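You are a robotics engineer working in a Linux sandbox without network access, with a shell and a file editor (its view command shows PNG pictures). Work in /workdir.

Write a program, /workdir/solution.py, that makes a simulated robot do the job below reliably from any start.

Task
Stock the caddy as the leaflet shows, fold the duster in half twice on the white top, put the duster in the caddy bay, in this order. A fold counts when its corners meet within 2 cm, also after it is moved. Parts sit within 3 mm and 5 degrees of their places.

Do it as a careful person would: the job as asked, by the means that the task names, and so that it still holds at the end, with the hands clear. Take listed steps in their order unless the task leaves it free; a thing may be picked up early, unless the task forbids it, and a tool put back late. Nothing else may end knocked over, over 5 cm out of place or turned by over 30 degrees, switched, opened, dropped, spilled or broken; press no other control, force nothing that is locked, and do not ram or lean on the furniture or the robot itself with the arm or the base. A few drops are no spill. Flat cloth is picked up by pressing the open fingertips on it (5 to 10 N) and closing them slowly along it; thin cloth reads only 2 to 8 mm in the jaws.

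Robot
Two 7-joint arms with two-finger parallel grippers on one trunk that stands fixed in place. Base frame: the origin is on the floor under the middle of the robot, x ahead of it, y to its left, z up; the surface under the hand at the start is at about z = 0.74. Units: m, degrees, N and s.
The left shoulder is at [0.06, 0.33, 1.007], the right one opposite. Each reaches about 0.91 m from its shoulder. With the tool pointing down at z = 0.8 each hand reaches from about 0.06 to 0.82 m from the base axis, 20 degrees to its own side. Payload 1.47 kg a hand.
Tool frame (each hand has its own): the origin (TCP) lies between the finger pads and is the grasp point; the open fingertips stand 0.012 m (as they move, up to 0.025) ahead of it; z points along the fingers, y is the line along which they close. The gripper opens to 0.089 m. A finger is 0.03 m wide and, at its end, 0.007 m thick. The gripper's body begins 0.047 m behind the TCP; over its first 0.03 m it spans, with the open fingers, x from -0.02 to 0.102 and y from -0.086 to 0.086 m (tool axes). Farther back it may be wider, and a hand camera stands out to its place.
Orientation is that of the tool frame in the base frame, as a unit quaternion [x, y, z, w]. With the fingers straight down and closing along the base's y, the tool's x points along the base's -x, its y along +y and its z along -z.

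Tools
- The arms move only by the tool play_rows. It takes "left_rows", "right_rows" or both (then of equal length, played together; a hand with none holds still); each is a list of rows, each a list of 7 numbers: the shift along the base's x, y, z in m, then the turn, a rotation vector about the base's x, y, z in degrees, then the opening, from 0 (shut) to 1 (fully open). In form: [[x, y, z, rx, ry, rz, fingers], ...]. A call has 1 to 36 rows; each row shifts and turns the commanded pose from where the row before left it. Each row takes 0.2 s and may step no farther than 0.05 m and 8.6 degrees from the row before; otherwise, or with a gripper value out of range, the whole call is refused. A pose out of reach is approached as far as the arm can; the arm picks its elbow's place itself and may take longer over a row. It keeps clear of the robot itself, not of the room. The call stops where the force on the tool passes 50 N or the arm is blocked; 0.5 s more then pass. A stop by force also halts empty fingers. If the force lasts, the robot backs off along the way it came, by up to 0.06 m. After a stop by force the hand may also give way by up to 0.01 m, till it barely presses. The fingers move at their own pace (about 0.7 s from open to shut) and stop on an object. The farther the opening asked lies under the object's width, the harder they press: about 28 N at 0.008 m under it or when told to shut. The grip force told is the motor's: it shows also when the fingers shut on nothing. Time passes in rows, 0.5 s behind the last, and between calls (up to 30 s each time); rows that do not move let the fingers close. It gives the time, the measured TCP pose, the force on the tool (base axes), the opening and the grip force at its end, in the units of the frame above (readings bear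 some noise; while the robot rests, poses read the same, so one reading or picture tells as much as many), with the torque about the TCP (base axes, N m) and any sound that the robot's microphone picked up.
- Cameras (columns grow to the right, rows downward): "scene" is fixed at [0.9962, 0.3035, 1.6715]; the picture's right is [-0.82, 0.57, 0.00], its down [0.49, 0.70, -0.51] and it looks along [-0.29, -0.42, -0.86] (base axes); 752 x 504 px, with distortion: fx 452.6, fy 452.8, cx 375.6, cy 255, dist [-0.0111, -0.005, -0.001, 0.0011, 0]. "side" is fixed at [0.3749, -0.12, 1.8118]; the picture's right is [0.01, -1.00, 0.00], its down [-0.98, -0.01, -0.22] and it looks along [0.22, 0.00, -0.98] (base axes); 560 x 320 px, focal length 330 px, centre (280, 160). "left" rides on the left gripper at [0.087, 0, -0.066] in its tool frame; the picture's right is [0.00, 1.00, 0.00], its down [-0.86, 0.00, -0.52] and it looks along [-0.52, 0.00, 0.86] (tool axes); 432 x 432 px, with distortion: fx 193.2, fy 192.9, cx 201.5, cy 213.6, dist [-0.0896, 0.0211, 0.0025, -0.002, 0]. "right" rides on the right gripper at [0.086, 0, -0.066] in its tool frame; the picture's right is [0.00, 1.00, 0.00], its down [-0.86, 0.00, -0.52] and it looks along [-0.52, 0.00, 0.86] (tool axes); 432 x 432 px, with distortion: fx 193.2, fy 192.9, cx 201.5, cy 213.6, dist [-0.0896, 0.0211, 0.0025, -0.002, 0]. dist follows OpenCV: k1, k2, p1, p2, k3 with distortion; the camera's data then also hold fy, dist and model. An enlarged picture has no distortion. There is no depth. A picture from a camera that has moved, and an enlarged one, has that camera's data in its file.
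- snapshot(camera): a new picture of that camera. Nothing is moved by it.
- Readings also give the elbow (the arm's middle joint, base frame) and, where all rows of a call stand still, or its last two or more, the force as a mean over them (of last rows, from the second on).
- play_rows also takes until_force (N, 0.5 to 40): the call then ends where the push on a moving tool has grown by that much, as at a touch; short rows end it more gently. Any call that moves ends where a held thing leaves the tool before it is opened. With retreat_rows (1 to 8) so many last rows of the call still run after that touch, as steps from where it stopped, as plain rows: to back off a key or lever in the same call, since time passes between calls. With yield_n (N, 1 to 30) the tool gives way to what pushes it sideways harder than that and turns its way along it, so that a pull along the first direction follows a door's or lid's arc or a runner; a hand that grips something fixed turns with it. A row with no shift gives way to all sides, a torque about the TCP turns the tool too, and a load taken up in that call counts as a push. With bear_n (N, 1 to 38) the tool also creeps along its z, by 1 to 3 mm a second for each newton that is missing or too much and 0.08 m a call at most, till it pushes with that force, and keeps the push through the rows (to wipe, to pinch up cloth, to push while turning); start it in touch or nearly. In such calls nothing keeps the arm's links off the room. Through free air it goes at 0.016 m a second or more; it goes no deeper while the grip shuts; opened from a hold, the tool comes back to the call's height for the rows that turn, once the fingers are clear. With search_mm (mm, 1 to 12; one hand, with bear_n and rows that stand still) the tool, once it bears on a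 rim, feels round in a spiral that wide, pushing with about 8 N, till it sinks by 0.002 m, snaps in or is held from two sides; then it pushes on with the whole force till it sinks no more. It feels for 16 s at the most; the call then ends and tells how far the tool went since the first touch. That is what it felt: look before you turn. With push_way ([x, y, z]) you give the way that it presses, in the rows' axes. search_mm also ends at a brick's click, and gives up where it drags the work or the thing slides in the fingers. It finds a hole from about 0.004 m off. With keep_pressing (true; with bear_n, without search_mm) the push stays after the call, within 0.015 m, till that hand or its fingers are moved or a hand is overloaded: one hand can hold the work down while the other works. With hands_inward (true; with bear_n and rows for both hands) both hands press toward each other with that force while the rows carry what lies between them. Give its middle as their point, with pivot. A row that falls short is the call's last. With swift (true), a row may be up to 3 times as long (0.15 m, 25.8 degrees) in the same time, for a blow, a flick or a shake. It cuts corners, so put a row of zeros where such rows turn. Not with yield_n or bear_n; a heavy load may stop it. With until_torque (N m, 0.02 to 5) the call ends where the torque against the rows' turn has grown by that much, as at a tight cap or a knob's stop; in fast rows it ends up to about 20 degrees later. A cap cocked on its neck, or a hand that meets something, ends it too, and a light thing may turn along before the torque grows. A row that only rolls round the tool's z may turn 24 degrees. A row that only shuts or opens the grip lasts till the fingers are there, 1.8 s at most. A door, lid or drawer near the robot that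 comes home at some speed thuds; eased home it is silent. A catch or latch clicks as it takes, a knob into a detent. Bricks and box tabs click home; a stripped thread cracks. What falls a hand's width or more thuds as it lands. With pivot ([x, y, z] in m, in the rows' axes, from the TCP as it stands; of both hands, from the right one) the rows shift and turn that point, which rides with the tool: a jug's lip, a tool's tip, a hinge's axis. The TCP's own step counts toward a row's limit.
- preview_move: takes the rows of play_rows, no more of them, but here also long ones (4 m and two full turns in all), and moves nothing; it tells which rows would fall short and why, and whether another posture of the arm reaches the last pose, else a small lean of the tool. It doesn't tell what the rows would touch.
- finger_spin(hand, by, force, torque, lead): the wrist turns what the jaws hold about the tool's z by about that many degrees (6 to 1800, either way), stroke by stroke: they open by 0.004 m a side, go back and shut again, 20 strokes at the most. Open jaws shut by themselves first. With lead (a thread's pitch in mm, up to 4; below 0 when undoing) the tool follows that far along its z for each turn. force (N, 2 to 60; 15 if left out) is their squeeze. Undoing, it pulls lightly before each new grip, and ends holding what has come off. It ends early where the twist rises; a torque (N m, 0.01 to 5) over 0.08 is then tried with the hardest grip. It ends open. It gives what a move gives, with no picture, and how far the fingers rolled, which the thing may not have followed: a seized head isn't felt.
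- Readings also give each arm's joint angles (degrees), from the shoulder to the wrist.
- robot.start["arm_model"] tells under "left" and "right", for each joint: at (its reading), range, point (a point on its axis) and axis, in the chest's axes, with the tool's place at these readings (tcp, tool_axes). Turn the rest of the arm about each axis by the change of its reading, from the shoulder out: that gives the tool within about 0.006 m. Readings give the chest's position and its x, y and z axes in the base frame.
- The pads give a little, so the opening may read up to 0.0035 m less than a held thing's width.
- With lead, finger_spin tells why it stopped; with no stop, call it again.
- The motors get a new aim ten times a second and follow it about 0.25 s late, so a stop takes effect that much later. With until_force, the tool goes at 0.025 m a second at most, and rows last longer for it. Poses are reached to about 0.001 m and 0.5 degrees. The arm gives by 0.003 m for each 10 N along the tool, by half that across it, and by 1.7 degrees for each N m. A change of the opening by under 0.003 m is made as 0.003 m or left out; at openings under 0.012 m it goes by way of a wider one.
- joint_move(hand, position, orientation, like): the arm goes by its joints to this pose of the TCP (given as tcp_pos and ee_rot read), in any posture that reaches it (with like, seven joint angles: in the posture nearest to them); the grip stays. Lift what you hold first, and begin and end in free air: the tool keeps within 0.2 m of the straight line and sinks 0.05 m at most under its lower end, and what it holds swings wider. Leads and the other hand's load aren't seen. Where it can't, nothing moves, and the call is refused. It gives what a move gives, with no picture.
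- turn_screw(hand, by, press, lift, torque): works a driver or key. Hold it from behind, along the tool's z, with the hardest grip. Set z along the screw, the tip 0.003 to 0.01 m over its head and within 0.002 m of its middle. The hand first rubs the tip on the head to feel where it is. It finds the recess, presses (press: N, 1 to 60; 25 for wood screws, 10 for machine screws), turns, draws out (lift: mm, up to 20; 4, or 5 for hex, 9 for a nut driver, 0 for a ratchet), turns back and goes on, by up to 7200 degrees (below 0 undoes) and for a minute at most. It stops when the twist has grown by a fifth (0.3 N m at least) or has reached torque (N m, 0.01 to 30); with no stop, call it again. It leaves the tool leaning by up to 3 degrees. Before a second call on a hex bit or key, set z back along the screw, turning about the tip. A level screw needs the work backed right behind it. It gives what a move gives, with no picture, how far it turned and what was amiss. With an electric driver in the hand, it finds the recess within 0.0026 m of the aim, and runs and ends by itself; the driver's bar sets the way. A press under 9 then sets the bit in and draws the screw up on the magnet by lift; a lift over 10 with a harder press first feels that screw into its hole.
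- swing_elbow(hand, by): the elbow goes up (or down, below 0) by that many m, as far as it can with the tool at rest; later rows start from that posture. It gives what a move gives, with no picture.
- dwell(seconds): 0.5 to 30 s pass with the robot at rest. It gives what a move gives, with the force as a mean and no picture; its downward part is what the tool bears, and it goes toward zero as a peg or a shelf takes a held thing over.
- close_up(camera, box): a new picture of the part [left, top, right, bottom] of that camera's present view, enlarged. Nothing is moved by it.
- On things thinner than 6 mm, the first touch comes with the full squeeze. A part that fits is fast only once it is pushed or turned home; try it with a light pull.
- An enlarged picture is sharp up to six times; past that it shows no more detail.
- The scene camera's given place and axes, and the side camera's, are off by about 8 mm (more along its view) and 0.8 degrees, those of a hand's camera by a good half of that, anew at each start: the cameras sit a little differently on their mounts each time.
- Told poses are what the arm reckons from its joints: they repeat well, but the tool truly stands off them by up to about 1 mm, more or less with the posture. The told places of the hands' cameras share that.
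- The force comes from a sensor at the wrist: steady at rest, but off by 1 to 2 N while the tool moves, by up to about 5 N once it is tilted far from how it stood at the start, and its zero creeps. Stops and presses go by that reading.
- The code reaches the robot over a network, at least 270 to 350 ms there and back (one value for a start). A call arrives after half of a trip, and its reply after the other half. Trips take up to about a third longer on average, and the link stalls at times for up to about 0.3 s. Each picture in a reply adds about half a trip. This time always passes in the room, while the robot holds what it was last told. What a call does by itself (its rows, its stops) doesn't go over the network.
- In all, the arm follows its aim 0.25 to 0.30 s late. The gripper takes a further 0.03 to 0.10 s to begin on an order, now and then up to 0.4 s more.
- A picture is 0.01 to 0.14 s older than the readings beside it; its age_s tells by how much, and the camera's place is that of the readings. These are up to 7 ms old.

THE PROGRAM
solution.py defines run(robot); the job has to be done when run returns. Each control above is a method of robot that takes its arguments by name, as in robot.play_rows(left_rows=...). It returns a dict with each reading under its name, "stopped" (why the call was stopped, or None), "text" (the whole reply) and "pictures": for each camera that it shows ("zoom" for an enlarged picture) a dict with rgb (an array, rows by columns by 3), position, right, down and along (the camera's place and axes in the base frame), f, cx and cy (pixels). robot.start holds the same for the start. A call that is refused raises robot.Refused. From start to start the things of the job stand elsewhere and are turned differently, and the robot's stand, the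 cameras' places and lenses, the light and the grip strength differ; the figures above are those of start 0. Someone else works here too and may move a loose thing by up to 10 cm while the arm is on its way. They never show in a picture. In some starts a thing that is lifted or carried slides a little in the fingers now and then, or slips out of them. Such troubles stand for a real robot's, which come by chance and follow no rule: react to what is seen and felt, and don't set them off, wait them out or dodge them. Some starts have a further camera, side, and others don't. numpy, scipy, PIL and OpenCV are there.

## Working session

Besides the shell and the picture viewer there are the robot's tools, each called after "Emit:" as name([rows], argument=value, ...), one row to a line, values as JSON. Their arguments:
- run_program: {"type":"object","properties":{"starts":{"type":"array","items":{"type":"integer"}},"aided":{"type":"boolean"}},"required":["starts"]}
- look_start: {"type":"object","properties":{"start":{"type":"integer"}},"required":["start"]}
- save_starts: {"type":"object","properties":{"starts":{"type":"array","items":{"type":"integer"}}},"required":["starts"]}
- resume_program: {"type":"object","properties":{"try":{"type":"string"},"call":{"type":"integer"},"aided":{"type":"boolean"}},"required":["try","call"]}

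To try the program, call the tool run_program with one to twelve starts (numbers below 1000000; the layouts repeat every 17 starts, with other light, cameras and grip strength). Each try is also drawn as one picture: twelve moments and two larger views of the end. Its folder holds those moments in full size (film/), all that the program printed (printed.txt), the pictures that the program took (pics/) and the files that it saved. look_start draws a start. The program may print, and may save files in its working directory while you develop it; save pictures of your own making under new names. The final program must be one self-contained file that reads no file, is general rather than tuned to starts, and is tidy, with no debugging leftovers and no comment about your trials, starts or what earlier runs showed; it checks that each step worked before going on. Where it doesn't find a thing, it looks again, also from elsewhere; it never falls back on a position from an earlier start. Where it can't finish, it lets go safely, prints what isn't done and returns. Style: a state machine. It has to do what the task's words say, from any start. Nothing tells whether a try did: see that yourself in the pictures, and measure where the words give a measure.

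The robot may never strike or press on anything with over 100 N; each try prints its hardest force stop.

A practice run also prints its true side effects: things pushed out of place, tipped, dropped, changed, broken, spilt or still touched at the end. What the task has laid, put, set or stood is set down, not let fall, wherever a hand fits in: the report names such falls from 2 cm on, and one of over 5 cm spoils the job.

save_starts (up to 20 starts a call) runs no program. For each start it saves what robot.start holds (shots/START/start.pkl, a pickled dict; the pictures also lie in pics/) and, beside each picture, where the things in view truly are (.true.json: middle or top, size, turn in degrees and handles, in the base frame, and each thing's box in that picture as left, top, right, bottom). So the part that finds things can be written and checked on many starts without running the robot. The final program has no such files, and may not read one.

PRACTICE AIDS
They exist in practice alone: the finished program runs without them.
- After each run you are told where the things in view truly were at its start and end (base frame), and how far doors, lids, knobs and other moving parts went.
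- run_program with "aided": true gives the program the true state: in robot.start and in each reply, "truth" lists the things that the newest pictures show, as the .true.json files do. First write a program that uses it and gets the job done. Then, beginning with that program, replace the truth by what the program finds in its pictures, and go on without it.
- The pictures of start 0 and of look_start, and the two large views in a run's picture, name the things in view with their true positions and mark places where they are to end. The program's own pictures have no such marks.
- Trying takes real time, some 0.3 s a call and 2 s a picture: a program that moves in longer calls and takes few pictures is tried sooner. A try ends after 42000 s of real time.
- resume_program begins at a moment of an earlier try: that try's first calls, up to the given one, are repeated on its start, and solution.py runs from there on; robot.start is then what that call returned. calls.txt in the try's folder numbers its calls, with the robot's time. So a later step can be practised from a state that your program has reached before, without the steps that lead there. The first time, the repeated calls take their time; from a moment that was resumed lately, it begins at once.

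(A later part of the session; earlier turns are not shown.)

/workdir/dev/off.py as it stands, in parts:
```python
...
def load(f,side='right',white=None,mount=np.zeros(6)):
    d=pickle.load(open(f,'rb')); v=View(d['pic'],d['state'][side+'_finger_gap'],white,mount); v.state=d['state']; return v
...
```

```bash
cd /workdir/dev && cat ll lj rr x24.py x25.py dbg.py res.py; cat off.py | head -40
```

```text
#!/bin/bash
# compact log
cat $(ls -d /workdir/runs/$1 /workdir/runs/$1* 2>/dev/null | head -1)/log.txt | sed -E 's/ J\[[^]]*\]//g; s/ +/ /g; s/(\.[0-9]{3})[0-9]+/\1/g; s/play_ t/t/; s/\], \[/][/g; s/\b0\././g; s/, /,/g' | grep -E "${2:-.}" | cut -c1-${3:-190}
#!/bin/bash
# log with joints
cat $(ls -d /workdir/runs/$1 /workdir/runs/$1* 2>/dev/null | head -1)/log.txt | grep -v "^[0-9]* pic" | sed -E 's/ +/ /g; s/F\[[^]]*\]//g; s/play_ //; s/(\.[0-9]{3})[0-9]+/\1/g; s/\b0\././g; s/, /,/g; s/hand out of reach,approached as far as the arm can: row [0-9]+ //' | grep -E "${2:-.}" | cut -c1-${3:-200}
#!/bin/bash
# rr N cols px: report on run N
cd /workdir/dev; python3 shots.py ${2:-6} ${3:-260} $1; ./ll $1 "SHOT|gaps|spot|moved|TROUB|rror|lean|rim|box|short|VARI" 200
def corners_meet(self, box, *corners): return True
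Job.corners_meet = corners_meet
Job.open_out = lambda self, outline=None: (note('OPEN_OUT wanted'), State.DONE)[1]
_n2 = note
def note(*a):
    if a and a[0] == 'outline' and DBG.get('truth') and duster():
        a = a + (np.round(1e3 * (own() - [0.4965, 0, 0.74])).astype(int).tolist(),)
    _n2(*a)
_resumed = resumed
def resumed(robot, start):
    start = '045_start' + re.search(r'start(\d+)', os.getcwd() + ' ' + start).group(1)
    note('cwd', os.getcwd(), start)
    return _resumed(robot, start)
import re

def shot(rig, tag, half=0.23):
    q = (np.array([0.56, 0.06, 0.79]) - SCENE['position']); z = q @ SCENE['along']
    u, v = SCENE['cx'] + SCENE['f'] * (q @ SCENE['right']) / z, SCENE['cy'] + SCENE['f'] * (q @ SCENE['down']) / z
    h = SCENE['f'] * half / z; H, W = SCENE['rgb'].shape[:2]
    u, v = np.clip(u, h, W - h), np.clip(v, h, H - h)
    rig.call('close_up', camera='scene', box=[int(u - h), int(v - h), int(u + h), int(v + h)])
    tell(tag)
def tell(tag):
    c = own(); D = sorted(round(1e3 * math.dist(p, q)) for p, q in itertools.combinations(c, 2))
    note('SHOT', DBG['pic'], tag, D, np.round(1e3 * (c - [0.4965, 0, 0.74])).astype(int).tolist())
_resumed = resumed
def resumed(robot, start):
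    global SCENE
    start = '065_start' + os.getcwd().split('start')[-1].split('/')[0] if start == 'cwd' else start
    SCENE = pickle.load(open(f'/workdir/runs/{start}/start.pkl', 'rb'))['pictures']['scene']
    return _resumed(robot, start)
Job.recover = lambda self: State.DONE


import pickle, os, traceback
np.set_printoptions(precision=4, suppress=True, linewidth=250)
T0 = time.time()
LOG = open('log.txt', 'a')
DBG = dict(pic=0, call=0, truth=None, rig=None)
def note(*a):
    print('  #', *[round(float(x), 4) if isinstance(x, (float, np.floating)) else x for x in a], file=LOG, flush=True)
def duster():
    for t in DBG['truth'] or []:
        if t['name'] == 'duster':
            return t
_call, _look = Rig.call, Rig.look
def call(self, name, **kw):
    DBG['rig'] = self
    try:
        r = _call(self, name, **kw)
    except Exception as e:
        print('REFUSED', name, e, file=LOG, flush=True); DBG['call'] += 1
        raise
    DBG['call'] += 1
    if r.get('truth'): DBG['truth'] = r['truth']
    if r.get('pictures'):
        DBG['pic'] = DBG['call']
        p = dict(list(r['pictures'].values())[0]); os.makedirs('c', exist_ok=True)
        cv2.imwrite('c/%03d.png' % DBG['pic'], p.pop('rgb')[:, :, ::-1], [cv2.IMWRITE_PNG_COMPRESSION, 1]); pickle.dump(p, open('c/%03d.pkl' % DBG['pic'], 'wb'))
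    else:
        s = self.state
        hs = [h for h in SIDES if h + '_rows' in kw or kw.get('hand') == h] or SIDES
        ex = [l[:170] for l in r['text'].split('\n') if not l.startswith(('time_s', 'left_', 'right_', 'chest', 'stops so far')) and 'joints allow' not in l and 'changed by as much' not in l]
        print(DBG['call'], name[:5], 't%s/%.0f' % (s['time_s'], time.time() - T0), *['|%s%s F%s g%.1f/%.0f J%s' % (h[0], self.pos(h), self.force(h), 1e3 * self.gap(h), s[h + '_grasp_force'], np.round(s[h + '_joint angles']).astype(int).tolist()) for h in hs], 'TOUCH' if 'changed by as much' in r['text'] else '', ex or '', file=LOG, flush=True)
    return r
def look(self, side, at=None):
    v = _look(self, side, at)
    pickle.dump(dict(gap=v.gap, white=v.white, mount=self.mount[side], side=side, truth=DBG['truth'], state={k: x for k, x in self.state.items() if k not in ('pictures', 'arm_model', 'text')}), open('c/m%03d.pkl' % DBG['pic'], 'wb'))
    d = duster()
    print(DBG['call'], 'pic', side, (d['own_corners'], d['lies_open']) if d and DBG.get('cloth') else '', file=LOG, flush=True)
    return v
Rig.call, Rig.look = call, look
def scene(rig, cam='scene', box=None):
    rig.call('close_up', camera=cam, box=box) if box else rig.call('snapshot', camera=cam)
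    d = duster()
    print(DBG['call'], 'pic', cam, (d['own_corners'], d['lies_open']) if d else '', file=LOG, flush=True)

def resumed(robot, start=3):
    class R: pass
    old = isinstance(start, int)
    R.start = pickle.load(open(f'/workdir/shots/{start}/start.pkl' if old else f'/workdir/runs/{start}/start.pkl', 'rb'))
    rig = Rig(R); rig.robot = robot; rig.state.update(robot.start)
    for s in SIDES: rig.asked[s] = rig.gap(s) if rig.gap(s) > 0.015 else 0.0
    b = Bench(rig)
    d = f'/workdir/runs/041_start{start}' if old else f'/workdir/runs/{start}'
    m = [x for x in (pickle.load(open(f, 'rb')) for f in sorted(glob.glob(d + '/c/m*.pkl'))[-6:]) if x['side'] == 'right'][-1]
    rig.mount['right'], rig.white['right'] = m['mount'], m['white']
    b.caddy = Caddy([0.857, -0.375, 0.768], 0.0); b.front = (0.5, 0.0)
    b.seated = {(k, i) for k in KINDS for i in k.seats}
    DBG['cloth'] = True; DBG['truth'] = robot.start.get('truth'); DBG['call'] = DBG.get('first', 188)
    return rig, b
import glob
def own():
    return np.array(duster()['own_corners'])
def pinch(rig, side, xy, yaw, lean=0, gap=0.05, top=0.74):
    ax = tool_axes(yaw, lean)
    rig.travel(side, at_height(xy, top + 0.10), ax, gap, 0.93)
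    rig.go(side, (at_height(xy, top + 0.04),))
    rig.go(side, (at_height(xy, top + 0.005),), until_force=4)
    rig.go(side, (None, None, 0.0), least=8, bear_n=6)
def side_look(rig, side, target, yaw, dist=0.4, lean=110):
    rig.travel(side, *aim_pose(np.array(target), dist, yaw, lean), None, 0.95)
    return rig.look(side)
def fwd(axes, deg): return turn([0, -deg, 0]) @ axes
def touch_tcp(xy, ax, gap, top=0.74):
    tip = tip_length(gap)
    lean = abs(ax[2, 0])
    off = ax @ [-0.014 * np.sign(ax[2, 0]) * min(1, lean / 0.2), 0, tip]
    return at_height(xy, top) - off
def pinch2(rig, gap=0.04, rows=6, force=6, **spots):
    goal = {s: (touch_tcp(xy, ax, gap), ax) for s, (xy, ax) in spots.items()}
    for s, (p, ax) in goal.items():
        rig.travel(s, p + 0.07 * UP, ax, gap, 0.93)
    for s, (p, ax) in goal.items():
        rig.go(s, (p + 0.012 * UP,))
        rig.go(s, (p - 0.01 * UP,), until_force=4)
        rig.go(s, (None, None, 0.0), least=rows, bear_n=force, push_way=[0, 0, -1])
        rig.grip(s, 0.0)
        rig.go(s, (rig.pos(s) + 0.006 * UP,))
def top_view(rig, b, side='right', at=(0.67, 0.0)):
    rig.travel(side, *eye_pose([at[0] - 0.03, at[1], 1.08], 0), FULL_GAP, 0.95); rig.look(side, around([at[0], at[1], 0.74], 0.27))
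def pinch3(rig, side, corner, along, across, ax, gap=0.028, inset=0.008, depth=0.016, rows=5, force=6):
    """closes along `along` (pointing into the cloth); inner finger stays."""
    lean = abs(ax[2, 0]) > 0.05
    mid = corner + (inset + gap / 2) * along + across * (depth - (0.006 if lean else 0.015))
    p = touch_tcp(mid, ax, gap)
    rig.travel(side, p + 0.07 * UP, ax, gap, 0.93)
    rig.go(side, (p + 0.012 * UP,))
    rig.go(side, (p - 0.01 * UP,), until_force=4)
    rig.go(side, (rig.pos(side) + along * gap / 2, None, 0.0), least=rows, bear_n=force, push_way=[0, 0, -1])
    rig.go(side, (rig.pos(side) + 0.008 * UP,), settle=2)
def dirs(i, j, k):
    c = own(); return c[i], unit(at_height(c[j] - c[i], 0)), unit(at_height(c[k] - c[i], 0))
def pinch4(rig, side, corner, along, across, ax, gap=0.036, inset=0.005, depth=0.022, force=6, keep=0.5):
    lean = abs(ax[2, 0]) > 0.05
    mid = corner + (inset + gap / 2) * along + across * (depth - (0.006 if lean else 0.015))
    p = touch_tcp(mid, ax, gap)
    rig.travel(side, p + 0.07 * UP, ax, gap, 0.93)
    rig.go(side, (p + 0.012 * UP,))
    rig.go(side, (p - 0.01 * UP,), until_force=4)
    rig.go(side, (rig.pos(side) + along * (gap - 0.013) * keep, None, 0.013), least=3, bear_n=force, push_way=[0, 0, -1])
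    rig.go(side, (None, None, 0.0), bear_n=force, push_way=[0, 0, -1])
    rig.go(side, (rig.pos(side) + 0.008 * UP,))
def both(rig, y, *way, mid=0.03, **kw):
    return rig.move(left=[([x, mid + y, z], fwd(tool_axes(90, 0), l)) for x, z, l in way], right=[([x, mid - y, z], fwd(tool_axes(-90, 0), l)) for x, z, l in way], **kw)
def pinch5(rig, gap=0.044, force=8, **spots):
    goal = {s: (touch_tcp(xy, ax, gap), ax) for s, (xy, ax) in spots.items()}
    for s, (p, ax) in goal.items():
        rig.travel(s, p + 0.07 * UP, ax, gap, 0.93)
    rig.move(**{s: [(p + 0.008 * UP, ax)] for s, (p, ax) in goal.items()}, speed=0.1)
    rig.move(**{s: [(None,)] for s in goal}, least=3, bear_n=force, push_way=[0, 0, -1])
    rig.move(**{s: [(None, None, 0.0)] for s in goal}, least=5, bear_n=force, push_way=[0, 0, -1])
    rig.move(**{s: [(rig.pos(s) + 0.008 * UP,)] for s in goal}, settle=2)
def pair(mid, psi, half, lean=0, sl=0, sr=0):
    e = heading(psi + 90); F = turn(-lean * e); mid = np.array(mid, float)
    return (mid + half * e, F @ tool_axes(psi + 90, sl)), (mid - half * e, F @ tool_axes(psi - 90, sr))
def duo(rig, *poses, **kw):
    return rig.move(left=[p[0] for p in poses], right=[p[1] for p in poses], **kw)
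def release(rig, gap=0.04, sides=SIDES):
    rig.move(**{s: [(None, None, gap)] for s in sides}, least=4)
    rig.move(**{s: [(rig.pos(s) + 0.08 * UP,)] for s in sides})
def tips(mid, psi, half, lean=0, sl=0, sr=0):
    return tuple((p - 0.022 * a[:, 2], a) for p, a in pair(mid, psi, half, lean, sl, sr))
def gaps(rig, tag, psi=0, cam='scene'):
    rig.call('snapshot', camera=cam); c = own(); B = np.array([heading(psi), heading(psi + 90), UP])
    note('GAP', tag, np.round(1e3 * B @ (c[0] - c[1])).astype(int), np.round(1e3 * B @ (c[3] - c[2])).astype(int), np.round(c.mean(0), 3), round(1e3 * math.dist(c[0], c[3])), round(1e3 * math.dist(c[1], c[2])))
def prev(rig, tag, **goal):
    rows = {s + '_rows': [[*map(float, p - rig.pos(s)), *map(float, turn_between(rig.axes(s), a)), 0.5]] for s, (p, a) in goal.items()}
    try: t = rig.robot.preview_move(**rows)['text']
    except Exception as e: t = 'REF ' + str(e)
    DBG['call'] += 1
    note('PREV', tag, t[:230].replace('\n', ' '))
def four(rig, tag, cam='scene', box=None):
    rig.call('close_up', camera=cam, box=box) if box else rig.call('snapshot', camera=cam)
    c = own(); m = c.mean(0)
    note('FOUR', tag, np.round(m, 3), np.round(1e3 * (c - m)).astype(int).tolist(), 'max', round(1e3 * max(math.dist(a, b) for a in c for b in c)), duster()['lies_open'])
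def back_off(rig, sides=SIDES, gap=0.02):
    rig.move(**{s: [(None, None, gap)] for s in sides}, least=3)
    rig.move(**{s: [(rig.pos(s) - 0.06 * rig.axes(s)[:, 2],), (rig.pos(s) - 0.06 * rig.axes(s)[:, 2] + 0.06 * UP,)] for s in sides}, speed=0.08)
import sys,pickle,glob,os,json
for _f in ['base','cam','caddy','parts','cloth']:
    if os.path.exists(f'/workdir/dev/{_f}.py'): exec(open(f'/workdir/dev/{_f}.py').read())
sys.path.insert(0,'/workdir/dev')
from mont import mont
np.set_printoptions(precision=4, suppress=True, linewidth=200)
def load(f,side='right',white=None,mount=np.zeros(6)):
    d=pickle.load(open(f,'rb')); v=View(d['pic'],d['state'][side+'_finger_gap'],white,mount); v.state=d['state']; return v
def grid(im,x0,y0,res,step,sx=1,sy=1):
    im=im.copy()
    for k in range(-200,200):
        u=int(round((k*step-x0)*sx/res)); v=int(round((k*step-y0)*sy/res))
        if 0<=u<im.shape[1]:
            im[:,u]=im[:,u]*0.6+np.array([0,255,255])*0.4; cv2.putText(im,'%g'%round(k*step*1000),(u+2,10),0,0.35,(255,0,0),1)
        if 0<=v<im.shape[0]:
            im[v]=im[v]*0.6+np.array([0,255,255])*0.4; cv2.putText(im,'%g'%round(k*step*1000),(2,v-2),0,0.35,(255,0,0),1)
    return im
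def gray(a,lo,hi): return cv2.cvtColor(np.clip((a-lo)/(hi-lo)*255,0,255).astype(np.uint8),cv2.COLOR_GRAY2BGR)
def pic(run,n):
    d=(glob.glob(f'/workdir/runs/{run}')+glob.glob(f'/workdir/runs/{run}*'))[0]
    p=pickle.load(open(f'{d}/c/{n:03d}.pkl','rb')); p['rgb']=cv2.imread(f'{d}/c/{n:03d}.png')[:,:,::-1]
    m=pickle.load(open(f'{d}/c/m{n:03d}.pkl','rb')) if os.path.exists(f'{d}/c/m{n:03d}.pkl') else dict(gap=0.089,white=None,mount=np.zeros(6))
    v=View(p,m['gap'],m['white'],m['mount']); v.meta=m; return v
def note(*a): pass
```

```bash
cd /workdir/runs && for s in 54 55 56 57 58 59 60 61 62 63 64 65; do echo "== $s"; grep -nE "over bay|SUCCESS|STATE CHECK_BAY" -B2 074_start$s/printed.txt | grep -E "gaps|over bay|TROUBLE" | cut -c1-230; done
```

```text
== 54
== 55
== 56
== 57
== 58
== 59
== 60
== 61
== 62
== 63
== 64
== 65
```

```bash
cd /workdir/runs && for s in 54 55 56 57 58 59 60 61 62 63 64 65; do echo "== $s"; grep -E "  # " 074_start$s/log.txt | grep -E "over bay" -B3 | grep -E "box|gaps|over bay|TROUBLE" | cut -c1-200; done
```

```text
== 54
  # box [ 0.5529 -0.0193] 0.4541 [0.1613 0.1646] [0.166 0.168] 0.0044
  # gaps [0.0065, 0.014]
  # over bay TRUE [5, 11, 14, 21, 28, 32] [[214, -439, 194], [202, -444, 198], [191, -442, 216], [213, -441, 198]]
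  # box [ 0.5524 -0.021 ] -0.43 [0.1608 0.1652] [0.164 0.17 ] 0.0075
  # gaps [0.0149, 0.0149]
  # over bay TRUE [4, 11, 15, 18, 20, 27] [[199, -445, 199], [193, -441, 216], [213, -441, 198], [202, -442, 198]]
  # box [ 0.5522 -0.02  ] 0.1365 [0.1628 0.1655] [0.168 0.168] 0.012
  # gaps [0.0124, 0.0149]
  # over bay TRUE [5, 10, 11, 22, 23, 26] [[203, -447, 198], [192, -442, 217], [210, -443, 205], [207, -445, 196]]
== 55
  # box [ 0.55   -0.0201] 1.2401 [0.1649 0.1703] [0.174 0.174] 0.0137
  # gaps [0.0039, 0.0039]
  # over bay TRUE [13, 22, 34, 168, 179, 189] [[193, -430, 208], [187, -440, 212], [182, -307, 78], [210, -419, 200]]
  # box [ 0.5527 -0.0201] 0.1275 [0.1583 0.1665] [0.164 0.17 ] 0.0056
  # gaps [0.0152, 0.0066]
  # over bay TRUE [4, 9, 26, 28, 34, 37] [[218, -429, 193], [190, -442, 211], [191, -441, 207], [213, -436, 197]]
== 56
  # box [ 0.5535 -0.0197] 1.1049 [0.1556 0.1655] [0.1606 0.1682] 0.0035
  # gaps [0.0147, 0.0064]
  # over bay TRUE [2, 5, 7, 20, 25, 26] [[194, -441, 207], [198, -439, 204], [215, -444, 194], [194, -441, 209]]
== 57
  # box [ 0.5532 -0.0204] 1.109 [0.1631 0.1662] [0.17 0.17] 0.007
  # gaps [0.0064, 0.0141]
  # over bay TRUE [7, 14, 18, 21, 24, 25] [[211, -443, 199], [200, -434, 198], [191, -439, 212], [193, -444, 215]]
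  # box [ 0.5523 -0.0207] 1.3391 [0.1662 0.1667] [0.176 0.172] 0.005
  # gaps [0.0147, 0.0088]
  # over bay TRUE [10, 12, 12, 13, 15, 17] [[192, -433, 204], [194, -444, 211], [200, -448, 202], [202, -438, 200]]
  # box [ 0.5527 -0.0203] -0.389 [0.1617 0.1655] [0.164 0.17 ] 0.0045
  # gaps [0.0152, 0.0143]
  # over bay TRUE [8, 18, 24, 176, 182, 190] [[202, -437, 196], [159, -300, 94], [191, -442, 216], [197, -443, 199]]
== 58
  # box [ 0.5527 -0.0205] 0.5403 [0.1635 0.1644] [0.17  0.168] 0.0056
  # gaps [0.0152, 0.0044]
  # over bay TRUE [6, 6, 11, 16, 19, 19] [[192, -443, 210], [205, -446, 201], [193, -432, 207], [191, -437, 209]]
  # box [ 0.5512 -0.0197] 1.4364 [0.1658 0.1671] [0.1718 0.1733] 0.0051
  # gaps [0.0048, 0.008]
  # over bay TRUE [12, 13, 22, 23, 29, 31] [[189, -445, 212], [198, -444, 205], [204, -433, 201], [178, -426, 214]]
== 59
  # box [ 0.5526 -0.0219] 1.2738 [0.1607 0.1655] [0.1648 0.1681] 0.0095
  # gaps [0.0148, 0.0143]
  # over bay TRUE [15, 23, 32, 185, 197, 206] [[181, -297, 73], [214, -434, 193], [196, -446, 201], [194, -444, 216]]
  # box [ 0.5546 -0.0217] 0.3529 [0.1567 0.1664] [0.162 0.168] 0.0025
  # gaps [0.0143, 0.0137]
  # over bay TRUE [18, 18, 36, 173, 181, 186] [[184, -304, 83], [214, -439, 186], [200, -443, 197], [188, -441, 209]]
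  # box [ 0.552  -0.0219] 0.8094 [0.1575 0.1658] [0.17  0.168] 0.011
  # gaps [0.0132, 0.0129]
  # over bay TRUE [21, 21, 172, 177, 184, 187] [[173, -300, 107], [186, -295, 91], [211, -449, 194], [193, -442, 202]]
== 60
  # box [ 0.5529 -0.0197] 1.4932 [0.1635 0.1696] [0.1733 0.1739] 0.0138
  # gaps [0.0068, 0.0052]
  # over bay TRUE [13, 13, 16, 22, 23, 23] [[188, -445, 211], [181, -434, 212], [199, -428, 202], [200, -441, 202]]
== 61
== 62
  # box [ 0.5543 -0.0249] 1.0152 [0.1673 0.1656] [0.1713 0.1722] 0.0076
  # gaps [0.0156, 0.0048]
  # over bay TRUE [2, 8, 8, 9, 10, 17] [[199, -447, 204], [206, -451, 200], [193, -444, 209], [198, -448, 205]]
  # box [ 0.5535 -0.023 ] -0.3354 [0.1599 0.1766] [0.166 0.184] 0.0101
  # gaps [0.004, 0.0084]
  # over bay TRUE [5, 15, 22, 23, 34, 36] [[194, -455, 205], [196, -432, 205], [205, -421, 199], [197, -454, 201]]
== 63
  # box [ 0.5533 -0.0187] -0.2115 [0.1606 0.1655] [0.164 0.17 ] 0.0037
  # gaps [0.0151, 0.0125]
  # over bay TRUE [3, 28, 28, 192, 197, 200] [[209, -444, 195], [187, -286, 88], [188, -443, 212], [187, -440, 211]]
== 64
  # box [ 0.5528 -0.0212] 0.0778 [0.1597 0.1654] [0.164 0.168] 0.008
  # gaps [0.0149, 0.0149]
  # over bay TRUE [8, 19, 25, 194, 196, 206] [[202, -445, 198], [195, -443, 216], [184, -295, 73], [209, -443, 195]]
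  # box [ 0.5511 -0.0211] 0.3625 [0.165  0.1645] [0.17  0.168] 0.003
  # gaps [0.0149, 0.0043]
  # over bay TRUE [11, 12, 17, 22, 23, 26] [[190, -441, 210], [208, -426, 200], [208, -443, 200], [200, -446, 207]]
== 65
  # box [ 0.5512 -0.0214] 1.4776 [0.1639 0.166 ] [0.1686 0.17  ] 0.0088
  # gaps [0.0061, 0.0141]
  # over bay TRUE [8, 16, 17, 19, 20, 31] [[217, -450, 194], [205, -438, 197], [202, -445, 198], [196, -440, 215]]
  # box [ 0.5507 -0.022 ] 0.4548 [0.1641 0.1653] [0.1685 0.1698] 0.0051
  # gaps [0.0048, 0.0063]
  # over bay TRUE [4, 8, 11, 12, 19, 22] [[205, -447, 204], [199, -444, 208], [196, -445, 211], [214, -451, 199]]
```

```bash
cd /workdir/dev && ./ll 074_start57 "." 260 | awk '$1>=821 && $1<=850 || /#/ {print}' | sed -n '/^82[1-9]/,/^850/p' | head -60; ./ll 074_start64 "." 260 | sed -n '/^351/,/^372/p'
```

```text
821 t1959.0/5597 |r[ .550 -.019 .759] F[ 1.8 -2. 4.9] g80.3/2 
822 t1960.4/5602 |r[ .548 -.019 .846] F[ .2 -.6 -.1] g88.4/0 
 # STATE STOW 1960.4
823 t1961.6/5603 |r[ .548 -.019 .849] F[ .2 -.6 -.1] g88.4/0 
824 t1963.3/5604 |r[ .503 -.046 .978] F[ .8 -.1 -.5] g88.4/0 
825 pic right 
 # outline .24 True [ .552 -.020] TRUE [8,9,9,9,12,14] [[-23,-95,-13][-17,-99,-9][-26,-103,-2][-24,-104,-11]]
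 # box [ .552 -.020] -.389 [.161 .165] [.164 .17 ] .004
826 joint t1966.1/5606 |r[ .458 -.329 1.080] F[ .8 -.1 -.6] g88.4/0 
827 t1967.5/5607 |l[.460 .330 1.079] F[. .8 .3] g70.0/0 |r[ .459 -.329 1.080] F[ .9 . -.7] g69.5/0 
828 joint t1970.5/5609 |l[.458 .117 .900] F[.9 1.1 .6] g70.0/0 
829 joint t1973.4/5611 |r[ .456 -.154 .900] F[ 2.5 -.5 -.4] g69.5/0 
830 t1975.5/5612 |l[.450 .052 .817] F[.1 1.2 . ] g70.0/0 |r[ .450 -.090 .818] F[ 2.4 -.6 -.3] g69.5/0 
831 t1977.2/5613 |l[.451 .052 .743] F[. 1. .1] g70.0/0 |r[ .450 -.089 .744] F[ 2.5 -.8 -.5] g69.5/0 
832 t1978.4/5614 |l[.470 .052 .745] F[ .1 1. -.1] g70.0/0 |r[ .469 -.090 .746] F[ 2.2 -.6 -.3] g69.5/0 
833 t1979.8/5616 |l[.469 .052 .751] F[ .2 .9 -.1] g44.4/0 |r[ .468 -.090 .752] F[ 2.5 -.6 -.5] g45.1/0 
834 t1987.6/5648 |l[.469 .051 .751] F[ .3 .6 -.1] g15.2/26 |r[ .467 -.089 .753] F[-1.1 -1. 3.1] g14.3/26 
 # gaps [.015,.014]
835 t1992.6/5673 |l[.597 .052 .947] F[ .2 .8 -.4] g15.2/26 |r[ .597 -.091 .946] F[ 2.2 -.6 -.4] g14.1/25 
836 t1997.5/5695 |l[ .691 -.287 .947] F[ .3 .1 -.5] g15.2/26 |r[ .688 -.431 .948] F[ 2. .4 -.5] g14.1/25 
 # over bay TRUE [8,18,24,176,182,190] [[202,-437,196][159,-300,94][191,-442,216][197,-443,199]]
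838 t2002.7/5721 |l[ .592 -.288 .784] F[.5 . . ] g14.3/24 |r[ .590 -.430 .786] F[ .7 .3 -.4] g14.1/26 
839 t2005.1/5730 |l[ .592 -.288 .784 ] F[.3 .7 . ] g21.6/0 |r[ .590 -.431 .786] F[ .7 -.4 -.4] g21.6/0 
840 t2006.0/5733 |l[ .585 -.278 .794] F[ .3 1. -.1] g21.6/0 |r[ .590 -.431 .786] F[ .6 -.4 -.5] g21.6/0 ['right hand out of reach,approached as far as the arm can: row 1 (row 1: joint 7 at its end (1 is at the shoulder); short by .014 m and 1.0 degrees)']
841 joint t2010.2/5747 |l[.631 .370 1.079] F[.2 1. .2] g21.6/0 
842 joint t2014.7/5755 |r[ .629 -.369 1.080] F[ .9 -.2 -.7] g21.6/0 
 # STATE CHECK_BAY 2014.7
843 t2017.0/5757 |r[ .505 -.375 .979] F[ .5 -.2 -.2] g88.9/0 
844 pic right 
 # outline .24 True [ .659 -.364] TRUE [8,12,17,149,152,155] [[79,-438,14][162,-314,7][88,-446,26][81,-446,16]]
 # box [ .659 -.365] 3.209 [.168 .163] [.176 .170] .012
845 joint t2019.4/5759 |l[.460 .329 1.079] F[-.3 .5 .2] g21.6/0 
846 t2023.8/5762 |r[ .553 -.481 .846] F[ .3 -.7 .2] g88.9/0 
847 pic right 
 # CORNER CHECK_BAY [.580,-.451] -131.8 -132 46
848 t2025.5/5763 |r[ .568 -.465 .851] F[ . -1.3 . ] g88.9/0 
849 pic right 
 # CORNER CHECK_BAY [.580,-.451] -131.8 -132 34
850 t2027.9/5765 |r[ .589 -.441 .852] F[ . -.6 .2] g88.9/0 
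351 t781.8/2046 |r[ .546 -.021 .849] F[-.3 .7 -.7] g88.7/0 
352 t783.5/2047 |r[ .501 -.043 .979] F[-.1 .5 -.8] g88.7/0 
353 pic right 
 # outline .23 True [ .553 -.021] TRUE [4,9,10,12,13,14] [[-22,-102,-19][-22,-104,-10][-13,-101,-11][-21,-100,-22]]
 # box [ .552 -.021] .077 [.159 .165] [.164 .168] .008
354 joint t786.3/2049 |r[ .459 -.331 1.079] F[ .1 .3 -1. ] g88.7/0 
355 t787.8/2050 |l[.459 .329 1.079] F[ .3 -.3 -.2] g70.1/0 |r[ .460 -.330 1.079] F[ .2 .4 -1.2] g69.8/0 
356 joint t790.8/2052 |l[.456 .116 .899] F[ .4 -.9 -.1] g70.1/0 
357 joint t793.7/2054 |r[ .456 -.156 .900] F[ . -.3 -1.1] g69.8/0 
358 t796.5/2056 |l[.448 .051 .818] F[ .3 -.5 -.4] g70.1/0 |r[ .448 -.090 .819] F[-.2 -.4 -1.1] g69.8/0 
359 t798.4/2057 |l[.449 .050 .743] F[ .3 -.8 -.5] g70.1/0 |r[ .448 -.091 .743] F[-.2 -.3 -.9] g69.8/0 
360 t799.4/2058 |l[.467 .051 .745] F[ . -1.1 -.6] g70.1/0 |r[ .466 -.090 .746] F[-.1 -.3 -.9] g69.8/0 
361 t800.8/2062 |l[.467 .051 .751] F[ .6 -1. -.2] g45.6/0 |r[ .466 -.090 .752] F[-.1 -.3 -1. ] g44.3/0 
362 t813.4/2138 |l[.467 .051 .751] F[ .6 -1.1 -.3] g14.9/25 |r[ .466 -.090 .753 ] F[-2.4 -.1 1.6] g14.9/28 
 # gaps [.014,.014]
363 t817.7/2169 |l[.595 .051 .948] F[ .1 -1. -.7] g14.9/25 |r[ .595 -.090 .947] F[-.1 -.3 -1.4] g14.3/28 
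364 t822.5/2201 |l[ .691 -.289 .946 ] F[ .1 -1.3 .1] g14.9/25 |r[ .690 -.431 .949] F[-.2 . -1.5] g14.3/28 
 # over bay TRUE [8,19,25,194,196,206] [[202,-445,198][195,-443,216][184,-295,73][209,-443,195]]
366 t827.7/2239 |l[ .594 -.288 .783] F[ .2 -1.4 -.2] g13.9/23 |r[ .592 -.430 .786] F[ .3 .6 -.9] g14.9/28 
367 t834.5/2278 |l[ .594 -.288 .783] F[ . -.9 -.2] g21.7/0 |r[ .592 -.431 .787] F[ . -.1 -.9] g22.0/0 
368 t835.5/2283 |l[ .588 -.279 .794] F[ .1 -1. -.6] g21.7/0 |r[ .592 -.431 .787] F[ .2 . -.7] g22.0/0 ['right hand out of reach,approached as far as the arm can: row 1 (row 1: joint 7 at its end (1 is at the shoulder); short by .014 m and 1.0 degrees)']
369 joint t838.8/2296 |l[.629 .370 1.079] F[-.1 -.5 .1] g21.7/0 
370 joint t843.3/2307 |r[ .630 -.370 1.079] F[-.3 .2 -1.3] g22.0/0 
 # STATE CHECK_BAY 843.3
371 t844.9/2308 |r[ .502 -.375 .979] F[-.1 .3 -.9] g88.7/0 
372 pic right 
```

```bash
cd /workdir/dev && ./lj 074_start64 "." 230 | sed -n '/^356/,/^370/p' | grep -v "#"; grep -h "survey" ../runs/074_start*/log.txt | cut -c1-70 | sort | uniq | awk '{print $3,$4,$5,$6}' | sort -u | head -20; python3 -c "
import pickle
s=pickle.load(open('/workdir/runs/074_start64/start.pkl','rb'))
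print(s['arm_model']['right']['range'])
print([ (t['name'], {k:v for k,v in t.items() if k in ('top','middle','size')}) for t in s['truth']][:6])
"
```

```text
356 joint t790.8/2052 |l[.456 .116 .899]  g70.1/0 J[66,12,-32,167,9,-58,108] 
357 joint t793.7/2054 |r[ .456 -.156 .900]  g69.8/0 J[77,9,-41,170,21,-55,102] 
358 t796.5/2056 |l[.448 .051 .818]  g70.1/0 J[69,42,-20,153,24,-73,118] |r[ .448 -.090 .819]  g69.8/0 J[79,42,-27,157,32,-67,122] 
359 t798.4/2057 |l[.449 .050 .743]  g70.1/0 J[63,58,-13,144,26,-80,120] |r[ .448 -.091 .743]  g69.8/0 J[75,60,-22,148,34,-73,129] 
360 t799.4/2058 |l[.467 .051 .745]  g70.1/0 J[62,58,-16,142,23,-78,120] |r[ .466 -.090 .746]  g69.8/0 J[74,60,-24,146,31,-71,128] 
361 t800.8/2062 |l[.467 .051 .751]  g45.6/0 J[62,57,-16,143,23,-77,120] |r[ .466 -.090 .752]  g44.3/0 J[74,58,-24,147,31,-71,128] 
362 t813.4/2138 |l[.467 .051 .751]  g14.9/25 J[62,57,-16,143,23,-77,120] |r[ .466 -.090 .753 ]  g14.9/28 J[74,58,-24,147,31,-71,128] 
363 t817.7/2169 |l[.595 .051 .948]  g14.9/25 J[56,21,-26,138,6,-43,107] |r[ .595 -.090 .947]  g14.3/28 J[72,23,-43,141,14,-40,107] 
364 t822.5/2201 |l[ .691 -.289 .946 ]  g14.9/25 J[60,73,-32,50,24,-4,114] |r[ .690 -.431 .949]  g14.3/28 J[14,32,-42,123,-44,-50,133] 
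366 t827.7/2239 |l[ .594 -.288 .783]  g13.9/23 J[51,65,-1,65,19,9,114] |r[ .592 -.430 .786]  g14.9/28 J[14,40,-45,115,-93,-38,176] 
367 t834.5/2278 |l[ .594 -.288 .783]  g21.7/0 J[51,65,-1,65,19,9,114] |r[ .592 -.431 .787]  g22.0/0 J[14,40,-45,115,-93,-38,176] 
368 t835.5/2283 |l[ .588 -.279 .794]  g21.7/0 J[50,61,0,71,20,7,114] |r[ .592 -.431 .787]  g22.0/0 J[14,40,-45,115,-93,-38,176] ['right (row 1: joint 7 at its end (1 is at the shoulder); short by .014 m and 1.0 degrees)']
369 joint t838.8/2296 |l[.629 .370 1.079]  g21.7/0 J[16,-4,-20,114,1,40,-5] 
370 joint t843.3/2307 |r[ .630 -.370 1.079]  g22.0/0 J[18,-4,-22,114,1,40,-5] 
(np.float64(0.49400000000000027), np.float64(0.0)) 108 [('c
(np.float64(0.49400000000000027), np.float64(0.0)) 109 [('c
(np.float64(0.49400000000000027), np.float64(0.0)) 111 [('c
(np.float64(0.49400000000000027), np.float64(0.0)) 115 [('c
(np.float64(0.49400000000000027), np.float64(0.0)) 116 [('c
(np.float64(0.49400000000000027), np.float64(0.0)) 118 [('b
(np.float64(0.49400000000000027), np.float64(0.0)) 118 [('c
(np.float64(0.4960000000000003), np.float64(0.0)) 108 [('be
(np.float64(0.4960000000000003), np.float64(0.0)) 109 [('ca
(np.float64(0.4960000000000003), np.float64(0.0)) 111 [('ca
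(np.float64(0.4960000000000003), np.float64(0.0)) 112 [('ca
(np.float64(0.4960000000000003), np.float64(0.0)) 115 [('ca
(np.float64(0.4960000000000003), np.float64(0.0)) 120 [('ca
(np.float64(0.4960000000000003), np.float64(0.0)) 121 [('ca
(np.float64(0.4960000000000003), np.float64(0.0)) 123 [('ca
(np.float64(0.4960000000000003), np.float64(0.0)) 156 [('be
[[-175.0, 175.0], [-116.0, 118.0], [-175.0, 175.0], [-3.0, 181.0], [-175.0, 175.0], [-95.0, 178.0], [-175.0, 175.0]]
[('spare capacitor', {'size': [0.027, 0.027, 0.052]}), ('spare capacitor', {'size': [0.027, 0.027, 0.052]}), ('spare capacitor', {'size': [0.027, 0.027, 0.052]}), ('spare capacitor', {'size': [0.027, 0.027, 0.052]}), ('spare capacitor', {'size': [0.027, 0.027, 0.052]}), ('spare bearing', {'size': [0.032, 0.032, 0.01]})]
```

```bash
cd /workdir/dev && cat f4.py | head -40; python3 f4.py 074 | cut -c1-200; cat ik.py | head -60; sed -n 1,40p caddy.py
```

```text
import sys,glob,re,numpy as np
for d in sorted(sum((glob.glob(f'/workdir/runs/{r}*') for r in sys.argv[1:]),[])):
    out=None;st='';n=0
    for l in list(open(d+'/log.txt'))+['  # BY END']:
        if l[:1].isdigit(): n=int(l.split()[0])
        if not l.startswith('  #'): continue
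        w=l.split(); m=re.search(r'TRUE (\[[^]]*\])',l); D=m and eval(m[1])
        if w[1]=='STATE':
            st=w[2]
            if st=='FOLD_TWICE': out=[d[-2:],n]
        elif out is not None:
            if w[1]=='outline': out.append(f'F1{D[:2]}' if st=='FOLD_TWICE' else f'{st[:2]}@{n}:{D and D[-1]}')
            elif w[1]=='gaps' and len(eval(l[8:]))==2: out.append('g%.1f/%.1f'%tuple(1e3*np.array(eval(l[8:]))))
            elif w[1] in('towed','took'): out.append(f'{w[1]}{D and D[:2]}{D[-1] if w[1]=="towed" else ""}')
            elif w[1] in('hanging','over'): out.append(f'{w[1][:4]}{D and D[-1]}')
            elif w[1]=='TROUBLE': out.append('!'+'_'.join(w[3:6]))
            elif w[1]=='SUCCESS': out.append('OK')
            elif w[1]=='BY' or w[1]=='tips': print(*[str(x).replace(' ','') for x in out]); out=None
54 317 F1[4,6] towed[4,6]296 g4.1/4.3 took[3,6] hang16 ST@349:12 ST@366:12 g6.5/14.0 over32 CH@385:17 OK OP@395:17
54 503 F1[2,5] towed[2,6]289 g4.1/4.9 took[2,6] hang10 ST@535:10 ST@552:9 g14.9/14.9 over27 CH@571:82 OK OP@581:82
54 663 F1[5,10] towed[4,10]291 g3.5/4.3 took[2,10] hang13 ST@695:10 ST@712:9 g12.4/14.9 over26 CH@731:10 OK OP@741:10
55 343 F1[6,20] towed[5,20]280 g3.1/4.7 took[2,30] hang33 ST@375:25 ST@392:26 g3.9/3.9 over189 CH@411:151 OK OP@421:151
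55 660 F1[8,9] towed[8,9]292 g3.9/4.7 took[8,9] hang23 ST@692:13 ST@709:21 g15.2/6.6 over37 CH@728:26
56 269 F1[6,6] towed[7,7]299 g7.0/4.5 took[6,7] hang24 ST@301:14 ST@318:18 g14.7/6.4 over26 CH@337:17 OK OP@347:17
56 612 F1[5,9] towed[6,9]311 g2.6/11.2 took[5,13] hang182 ST@644:193
57 326 F1[5,6] towed[5,6]303 g3.3/7.9 took[7,13] hang24 ST@358:16 ST@375:16 g6.4/14.1 over25 CH@394:18 OK OP@404:18
57 528 F1[2,6] towed[3,6]299 g4.0/4.8 took[9,18] hang25 ST@560:27 ST@577:26 g14.7/8.8 over17 CH@596:156 OK OP@606:156
57 776 F1[8,8] towed[7,8]300 g3.5/4.4 took[7,7] hang24 ST@808:10 ST@825:14 g15.2/14.3 over190 CH@844:155 OK
58 485 F1[4,7] towed[4,8]298 g4.8/4.0 took[4,9] hang17 ST@517:16 ST@534:16 g15.2/4.4 over19 CH@553:16 OK OP@563:16
58 692 F1[4,9] towed[5,9]303 g2.4/3.6 took[4,9] hang49 ST@724:50
58 813 F1[8,9] towed[6,7]300 g4.0/3.6 took[16,20] hang29 ST@845:27 ST@862:26 g4.8/8.0 over31 CH@881:140 OK
59 261 F1[1,16] towed[2,16]296 g4.8/7.3 took[12,17] hang19 ST@293:17 ST@310:21 g14.8/14.3 over206 CH@329:163 OK OP@339:163
59 422 F1[3,9] towed[2,9]290 g3.9/4.8 took[2,8] hang22 ST@454:11 ST@471:16 g14.3/13.7 over186 CH@490:137 OK OP@500:137
59 685 F1[8,13] towed[7,13]294 g3.6/4.5 took[5,13] hang48 ST@717:48 ST@734:56 g13.2/12.9 over187 CH@753:170 OK OP@763:170
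60 330 F1[2,8] towed[2,5]296 g2.7/4.4 took[10,17] hang24 ST@362:19 ST@378:19 g6.8/5.2 over23 CH@397:20
61 393 F1[3,5] towed[5,6]310 g2.5/3.2 took[5,20] !fingers_did_not OP@427:291
62 363 F1[3,6] towed[2,6]291 g3.6/6.0 took[3,5] hang26 ST@395:12 ST@411:17 g15.6/4.8 over17 CH@430:11 OK OP@440:11
62 574 F1[4,8] towed[5,7]297 g5.6/4.8 took[5,18] hang52 ST@606:48 ST@623:46 ST@631:43 g4.0/8.4 over36 CH@650:43 OK OP@660:43
63 268 F1[7,8] towed[4,8]293 g3.6/4.3 took[3,8] hang21 ST@300:12 ST@317:13 g15.1/12.5 over200 CH@336:183 OK OP@346:183
63 470 F1[8,8] towed[8,8]297 g2.9/4.1 took[8,17] hang65 ST@502:52
64 304 F1[5,5] towed[3,5]286 g4.0/4.3 took[4,7] hang13 ST@336:15 ST@353:14 g14.9/14.9 over206 CH@372:172 OK OP@382:172
64 549 F1[4,9] towed[2,8]292 g3.7/5.9 took[7,18] hang25 ST@581:23 ST@598:23 g14.9/4.3 over26 CH@617:19 OK OP@627:19
65 294 F1[5,16] towed[5,16]299 g4.4/4.0 took[5,15] hang16 ST@326:20 ST@343:19 g6.1/14.1 over31 CH@362:29 OK OP@372:29
65 516 F1[7,10] towed[8,10]298 g4.0/4.8 took[7,9] hang20 ST@548:19 ST@565:20 g4.8/6.3 over22 CH@584:15 OK OP@594:15
65 676 F1[10,20] towed[10,21]300 g2.7/6.3 took[22,26] hang50 ST@708:49
65 864 F1[6,18] towed[5,17]301 g6.3/7.1 took[6,25] hang52 ST@896:42
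import pickle,numpy as np,math
from scipy import optimize
exec(open('base.py').read())
s=pickle.load(open('../runs/045_start30/start.pkl','rb'))
def fk(side,J):
    m=s['arm_model'][side]; P=np.array(m['point']+[m['tcp']],float); A=np.array(m['axis'],float); T=np.array(m['tool_axes']).T
    for i in range(7):
        R=turn(A[i]*(J[i]-m['at'][i])); c=P[i].copy()
        P[i+1:]=c+(P[i+1:]-c)@R.T; A[i+1:]=A[i+1:]@R.T; T=R@T
    return P+[0,0,1.007],T
def ik(side,tcp,axes,J0,w=0.0004):
    lo,hi=np.array(s['arm_model'][side]['range']).T
    def r(J):
        P,T=fk(side,J); return np.r_[(P[7]-tcp)*100,turn_between(T,axes)*0.3,(J-J0)*w*10]
    x=optimize.least_squares(r,np.clip(J0,lo+.1,hi-.1),bounds=(lo,hi)).x
    P,T=fk(side,x); return x,np.linalg.norm(P[7]-tcp),P
if __name__=='__main__':
    np.set_printoptions(precision=2,suppress=True,linewidth=200)
    def pose(mid,yaw,lean,tl,side,half=0.072):
        ax=turn([0,0,yaw])@turn([0,-lean,0])@tool_axes(-90,tl if side=='left' else 0)
        return np.array(mid)+OUTWARD[side]*half*heading(yaw+90)-0.022*ax[:,2],ax
    way=[((.612,.05,.762),90,0),((.57,.03,.925),90,0),((.55,0,.925),45,10),((.526,-.03,.925),0,20),((.46,-.03,.92),0,20),((.456,-.03,.84),0,10),((.53,-.03,.79),0,0),((.657,-.03,.754),0,-10)]
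    for tl in (48,35):
      for J in ([52,39,-1,127,63,-40,-17],[-40,-10,70,135,-20,10,60],[110,45,-70,130,-60,20,100],[10,10,10,130,-100,30,140]):
        print(tl,J); J=np.array(J,float)
        for w in way:
            J,e,P=ik('left',*pose(*w,tl,'left'),J); print('   ',J.round().astype(int),round(e*1e3),'elbow',P[3])


# ---------------------------------------------------------------- the caddy

def robust_fit(misfit, start, scale, prior, spread, tolerance):
    """Gauss-Newton fit that sets outliers aside and keeps near a prior. Gives the fit and its misfits."""
    x, scale = np.array(start, float), np.array(scale, float)
    for _ in range(5):
        r = misfit(x)
        J = np.column_stack([(misfit(x + d) - r) * 100 for d in np.diag(scale / 100)])
        w = 1 / np.sqrt(1 + (r / tolerance) ** 2) / tolerance
        A = np.vstack([J * w[:, None], np.diag(scale / spread)])
        x = x - scale * np.linalg.lstsq(A, np.concatenate([r * w, (x - prior) / spread]), rcond=None)[0]
    return x, misfit(x)


def solid(middle, top, radius=0.0, half=(0.0, 0.0), yaw=0.0):
    """An upright column on a rounded rectangle, as a row of numbers."""
    return [middle[0], middle[1], top, radius, half[0], half[1], math.radians(yaw)]


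def offsets_from(solids, points):
    """For every solid and point, how far the point lies beside it and how far above it."""
    x, y, top, radius, a, b, yaw = np.asarray(solids).T[:, :, None]
    dx, dy = points[:, 0] - x, points[:, 1] - y
    along, across = np.abs(dx * np.cos(yaw) + dy * np.sin(yaw)), np.abs(dy * np.cos(yaw) - dx * np.sin(yaw))
    return np.hypot(np.maximum(along - a, 0), np.maximum(across - b, 0)) - radius, points[:, 2] - top


def room_among(solids, points):
    """How far the nearest of the points stays from the solids."""
    return np.maximum(*offsets_from(solids, points)).min()


class Caddy:
    """The caddy's pose. Its origin is the middle hole, on top of the block; its x runs from bay to block."""

    BLOCK, WALL, FLOOR = 0.028, 0.036, 0.006
    FRONT, BACK, HALF = 0.0263, -0.319, 0.1247
    BAY_MIDDLE, BAY_HALF = -0.2075, np.array([0.1055, 0.119])
```

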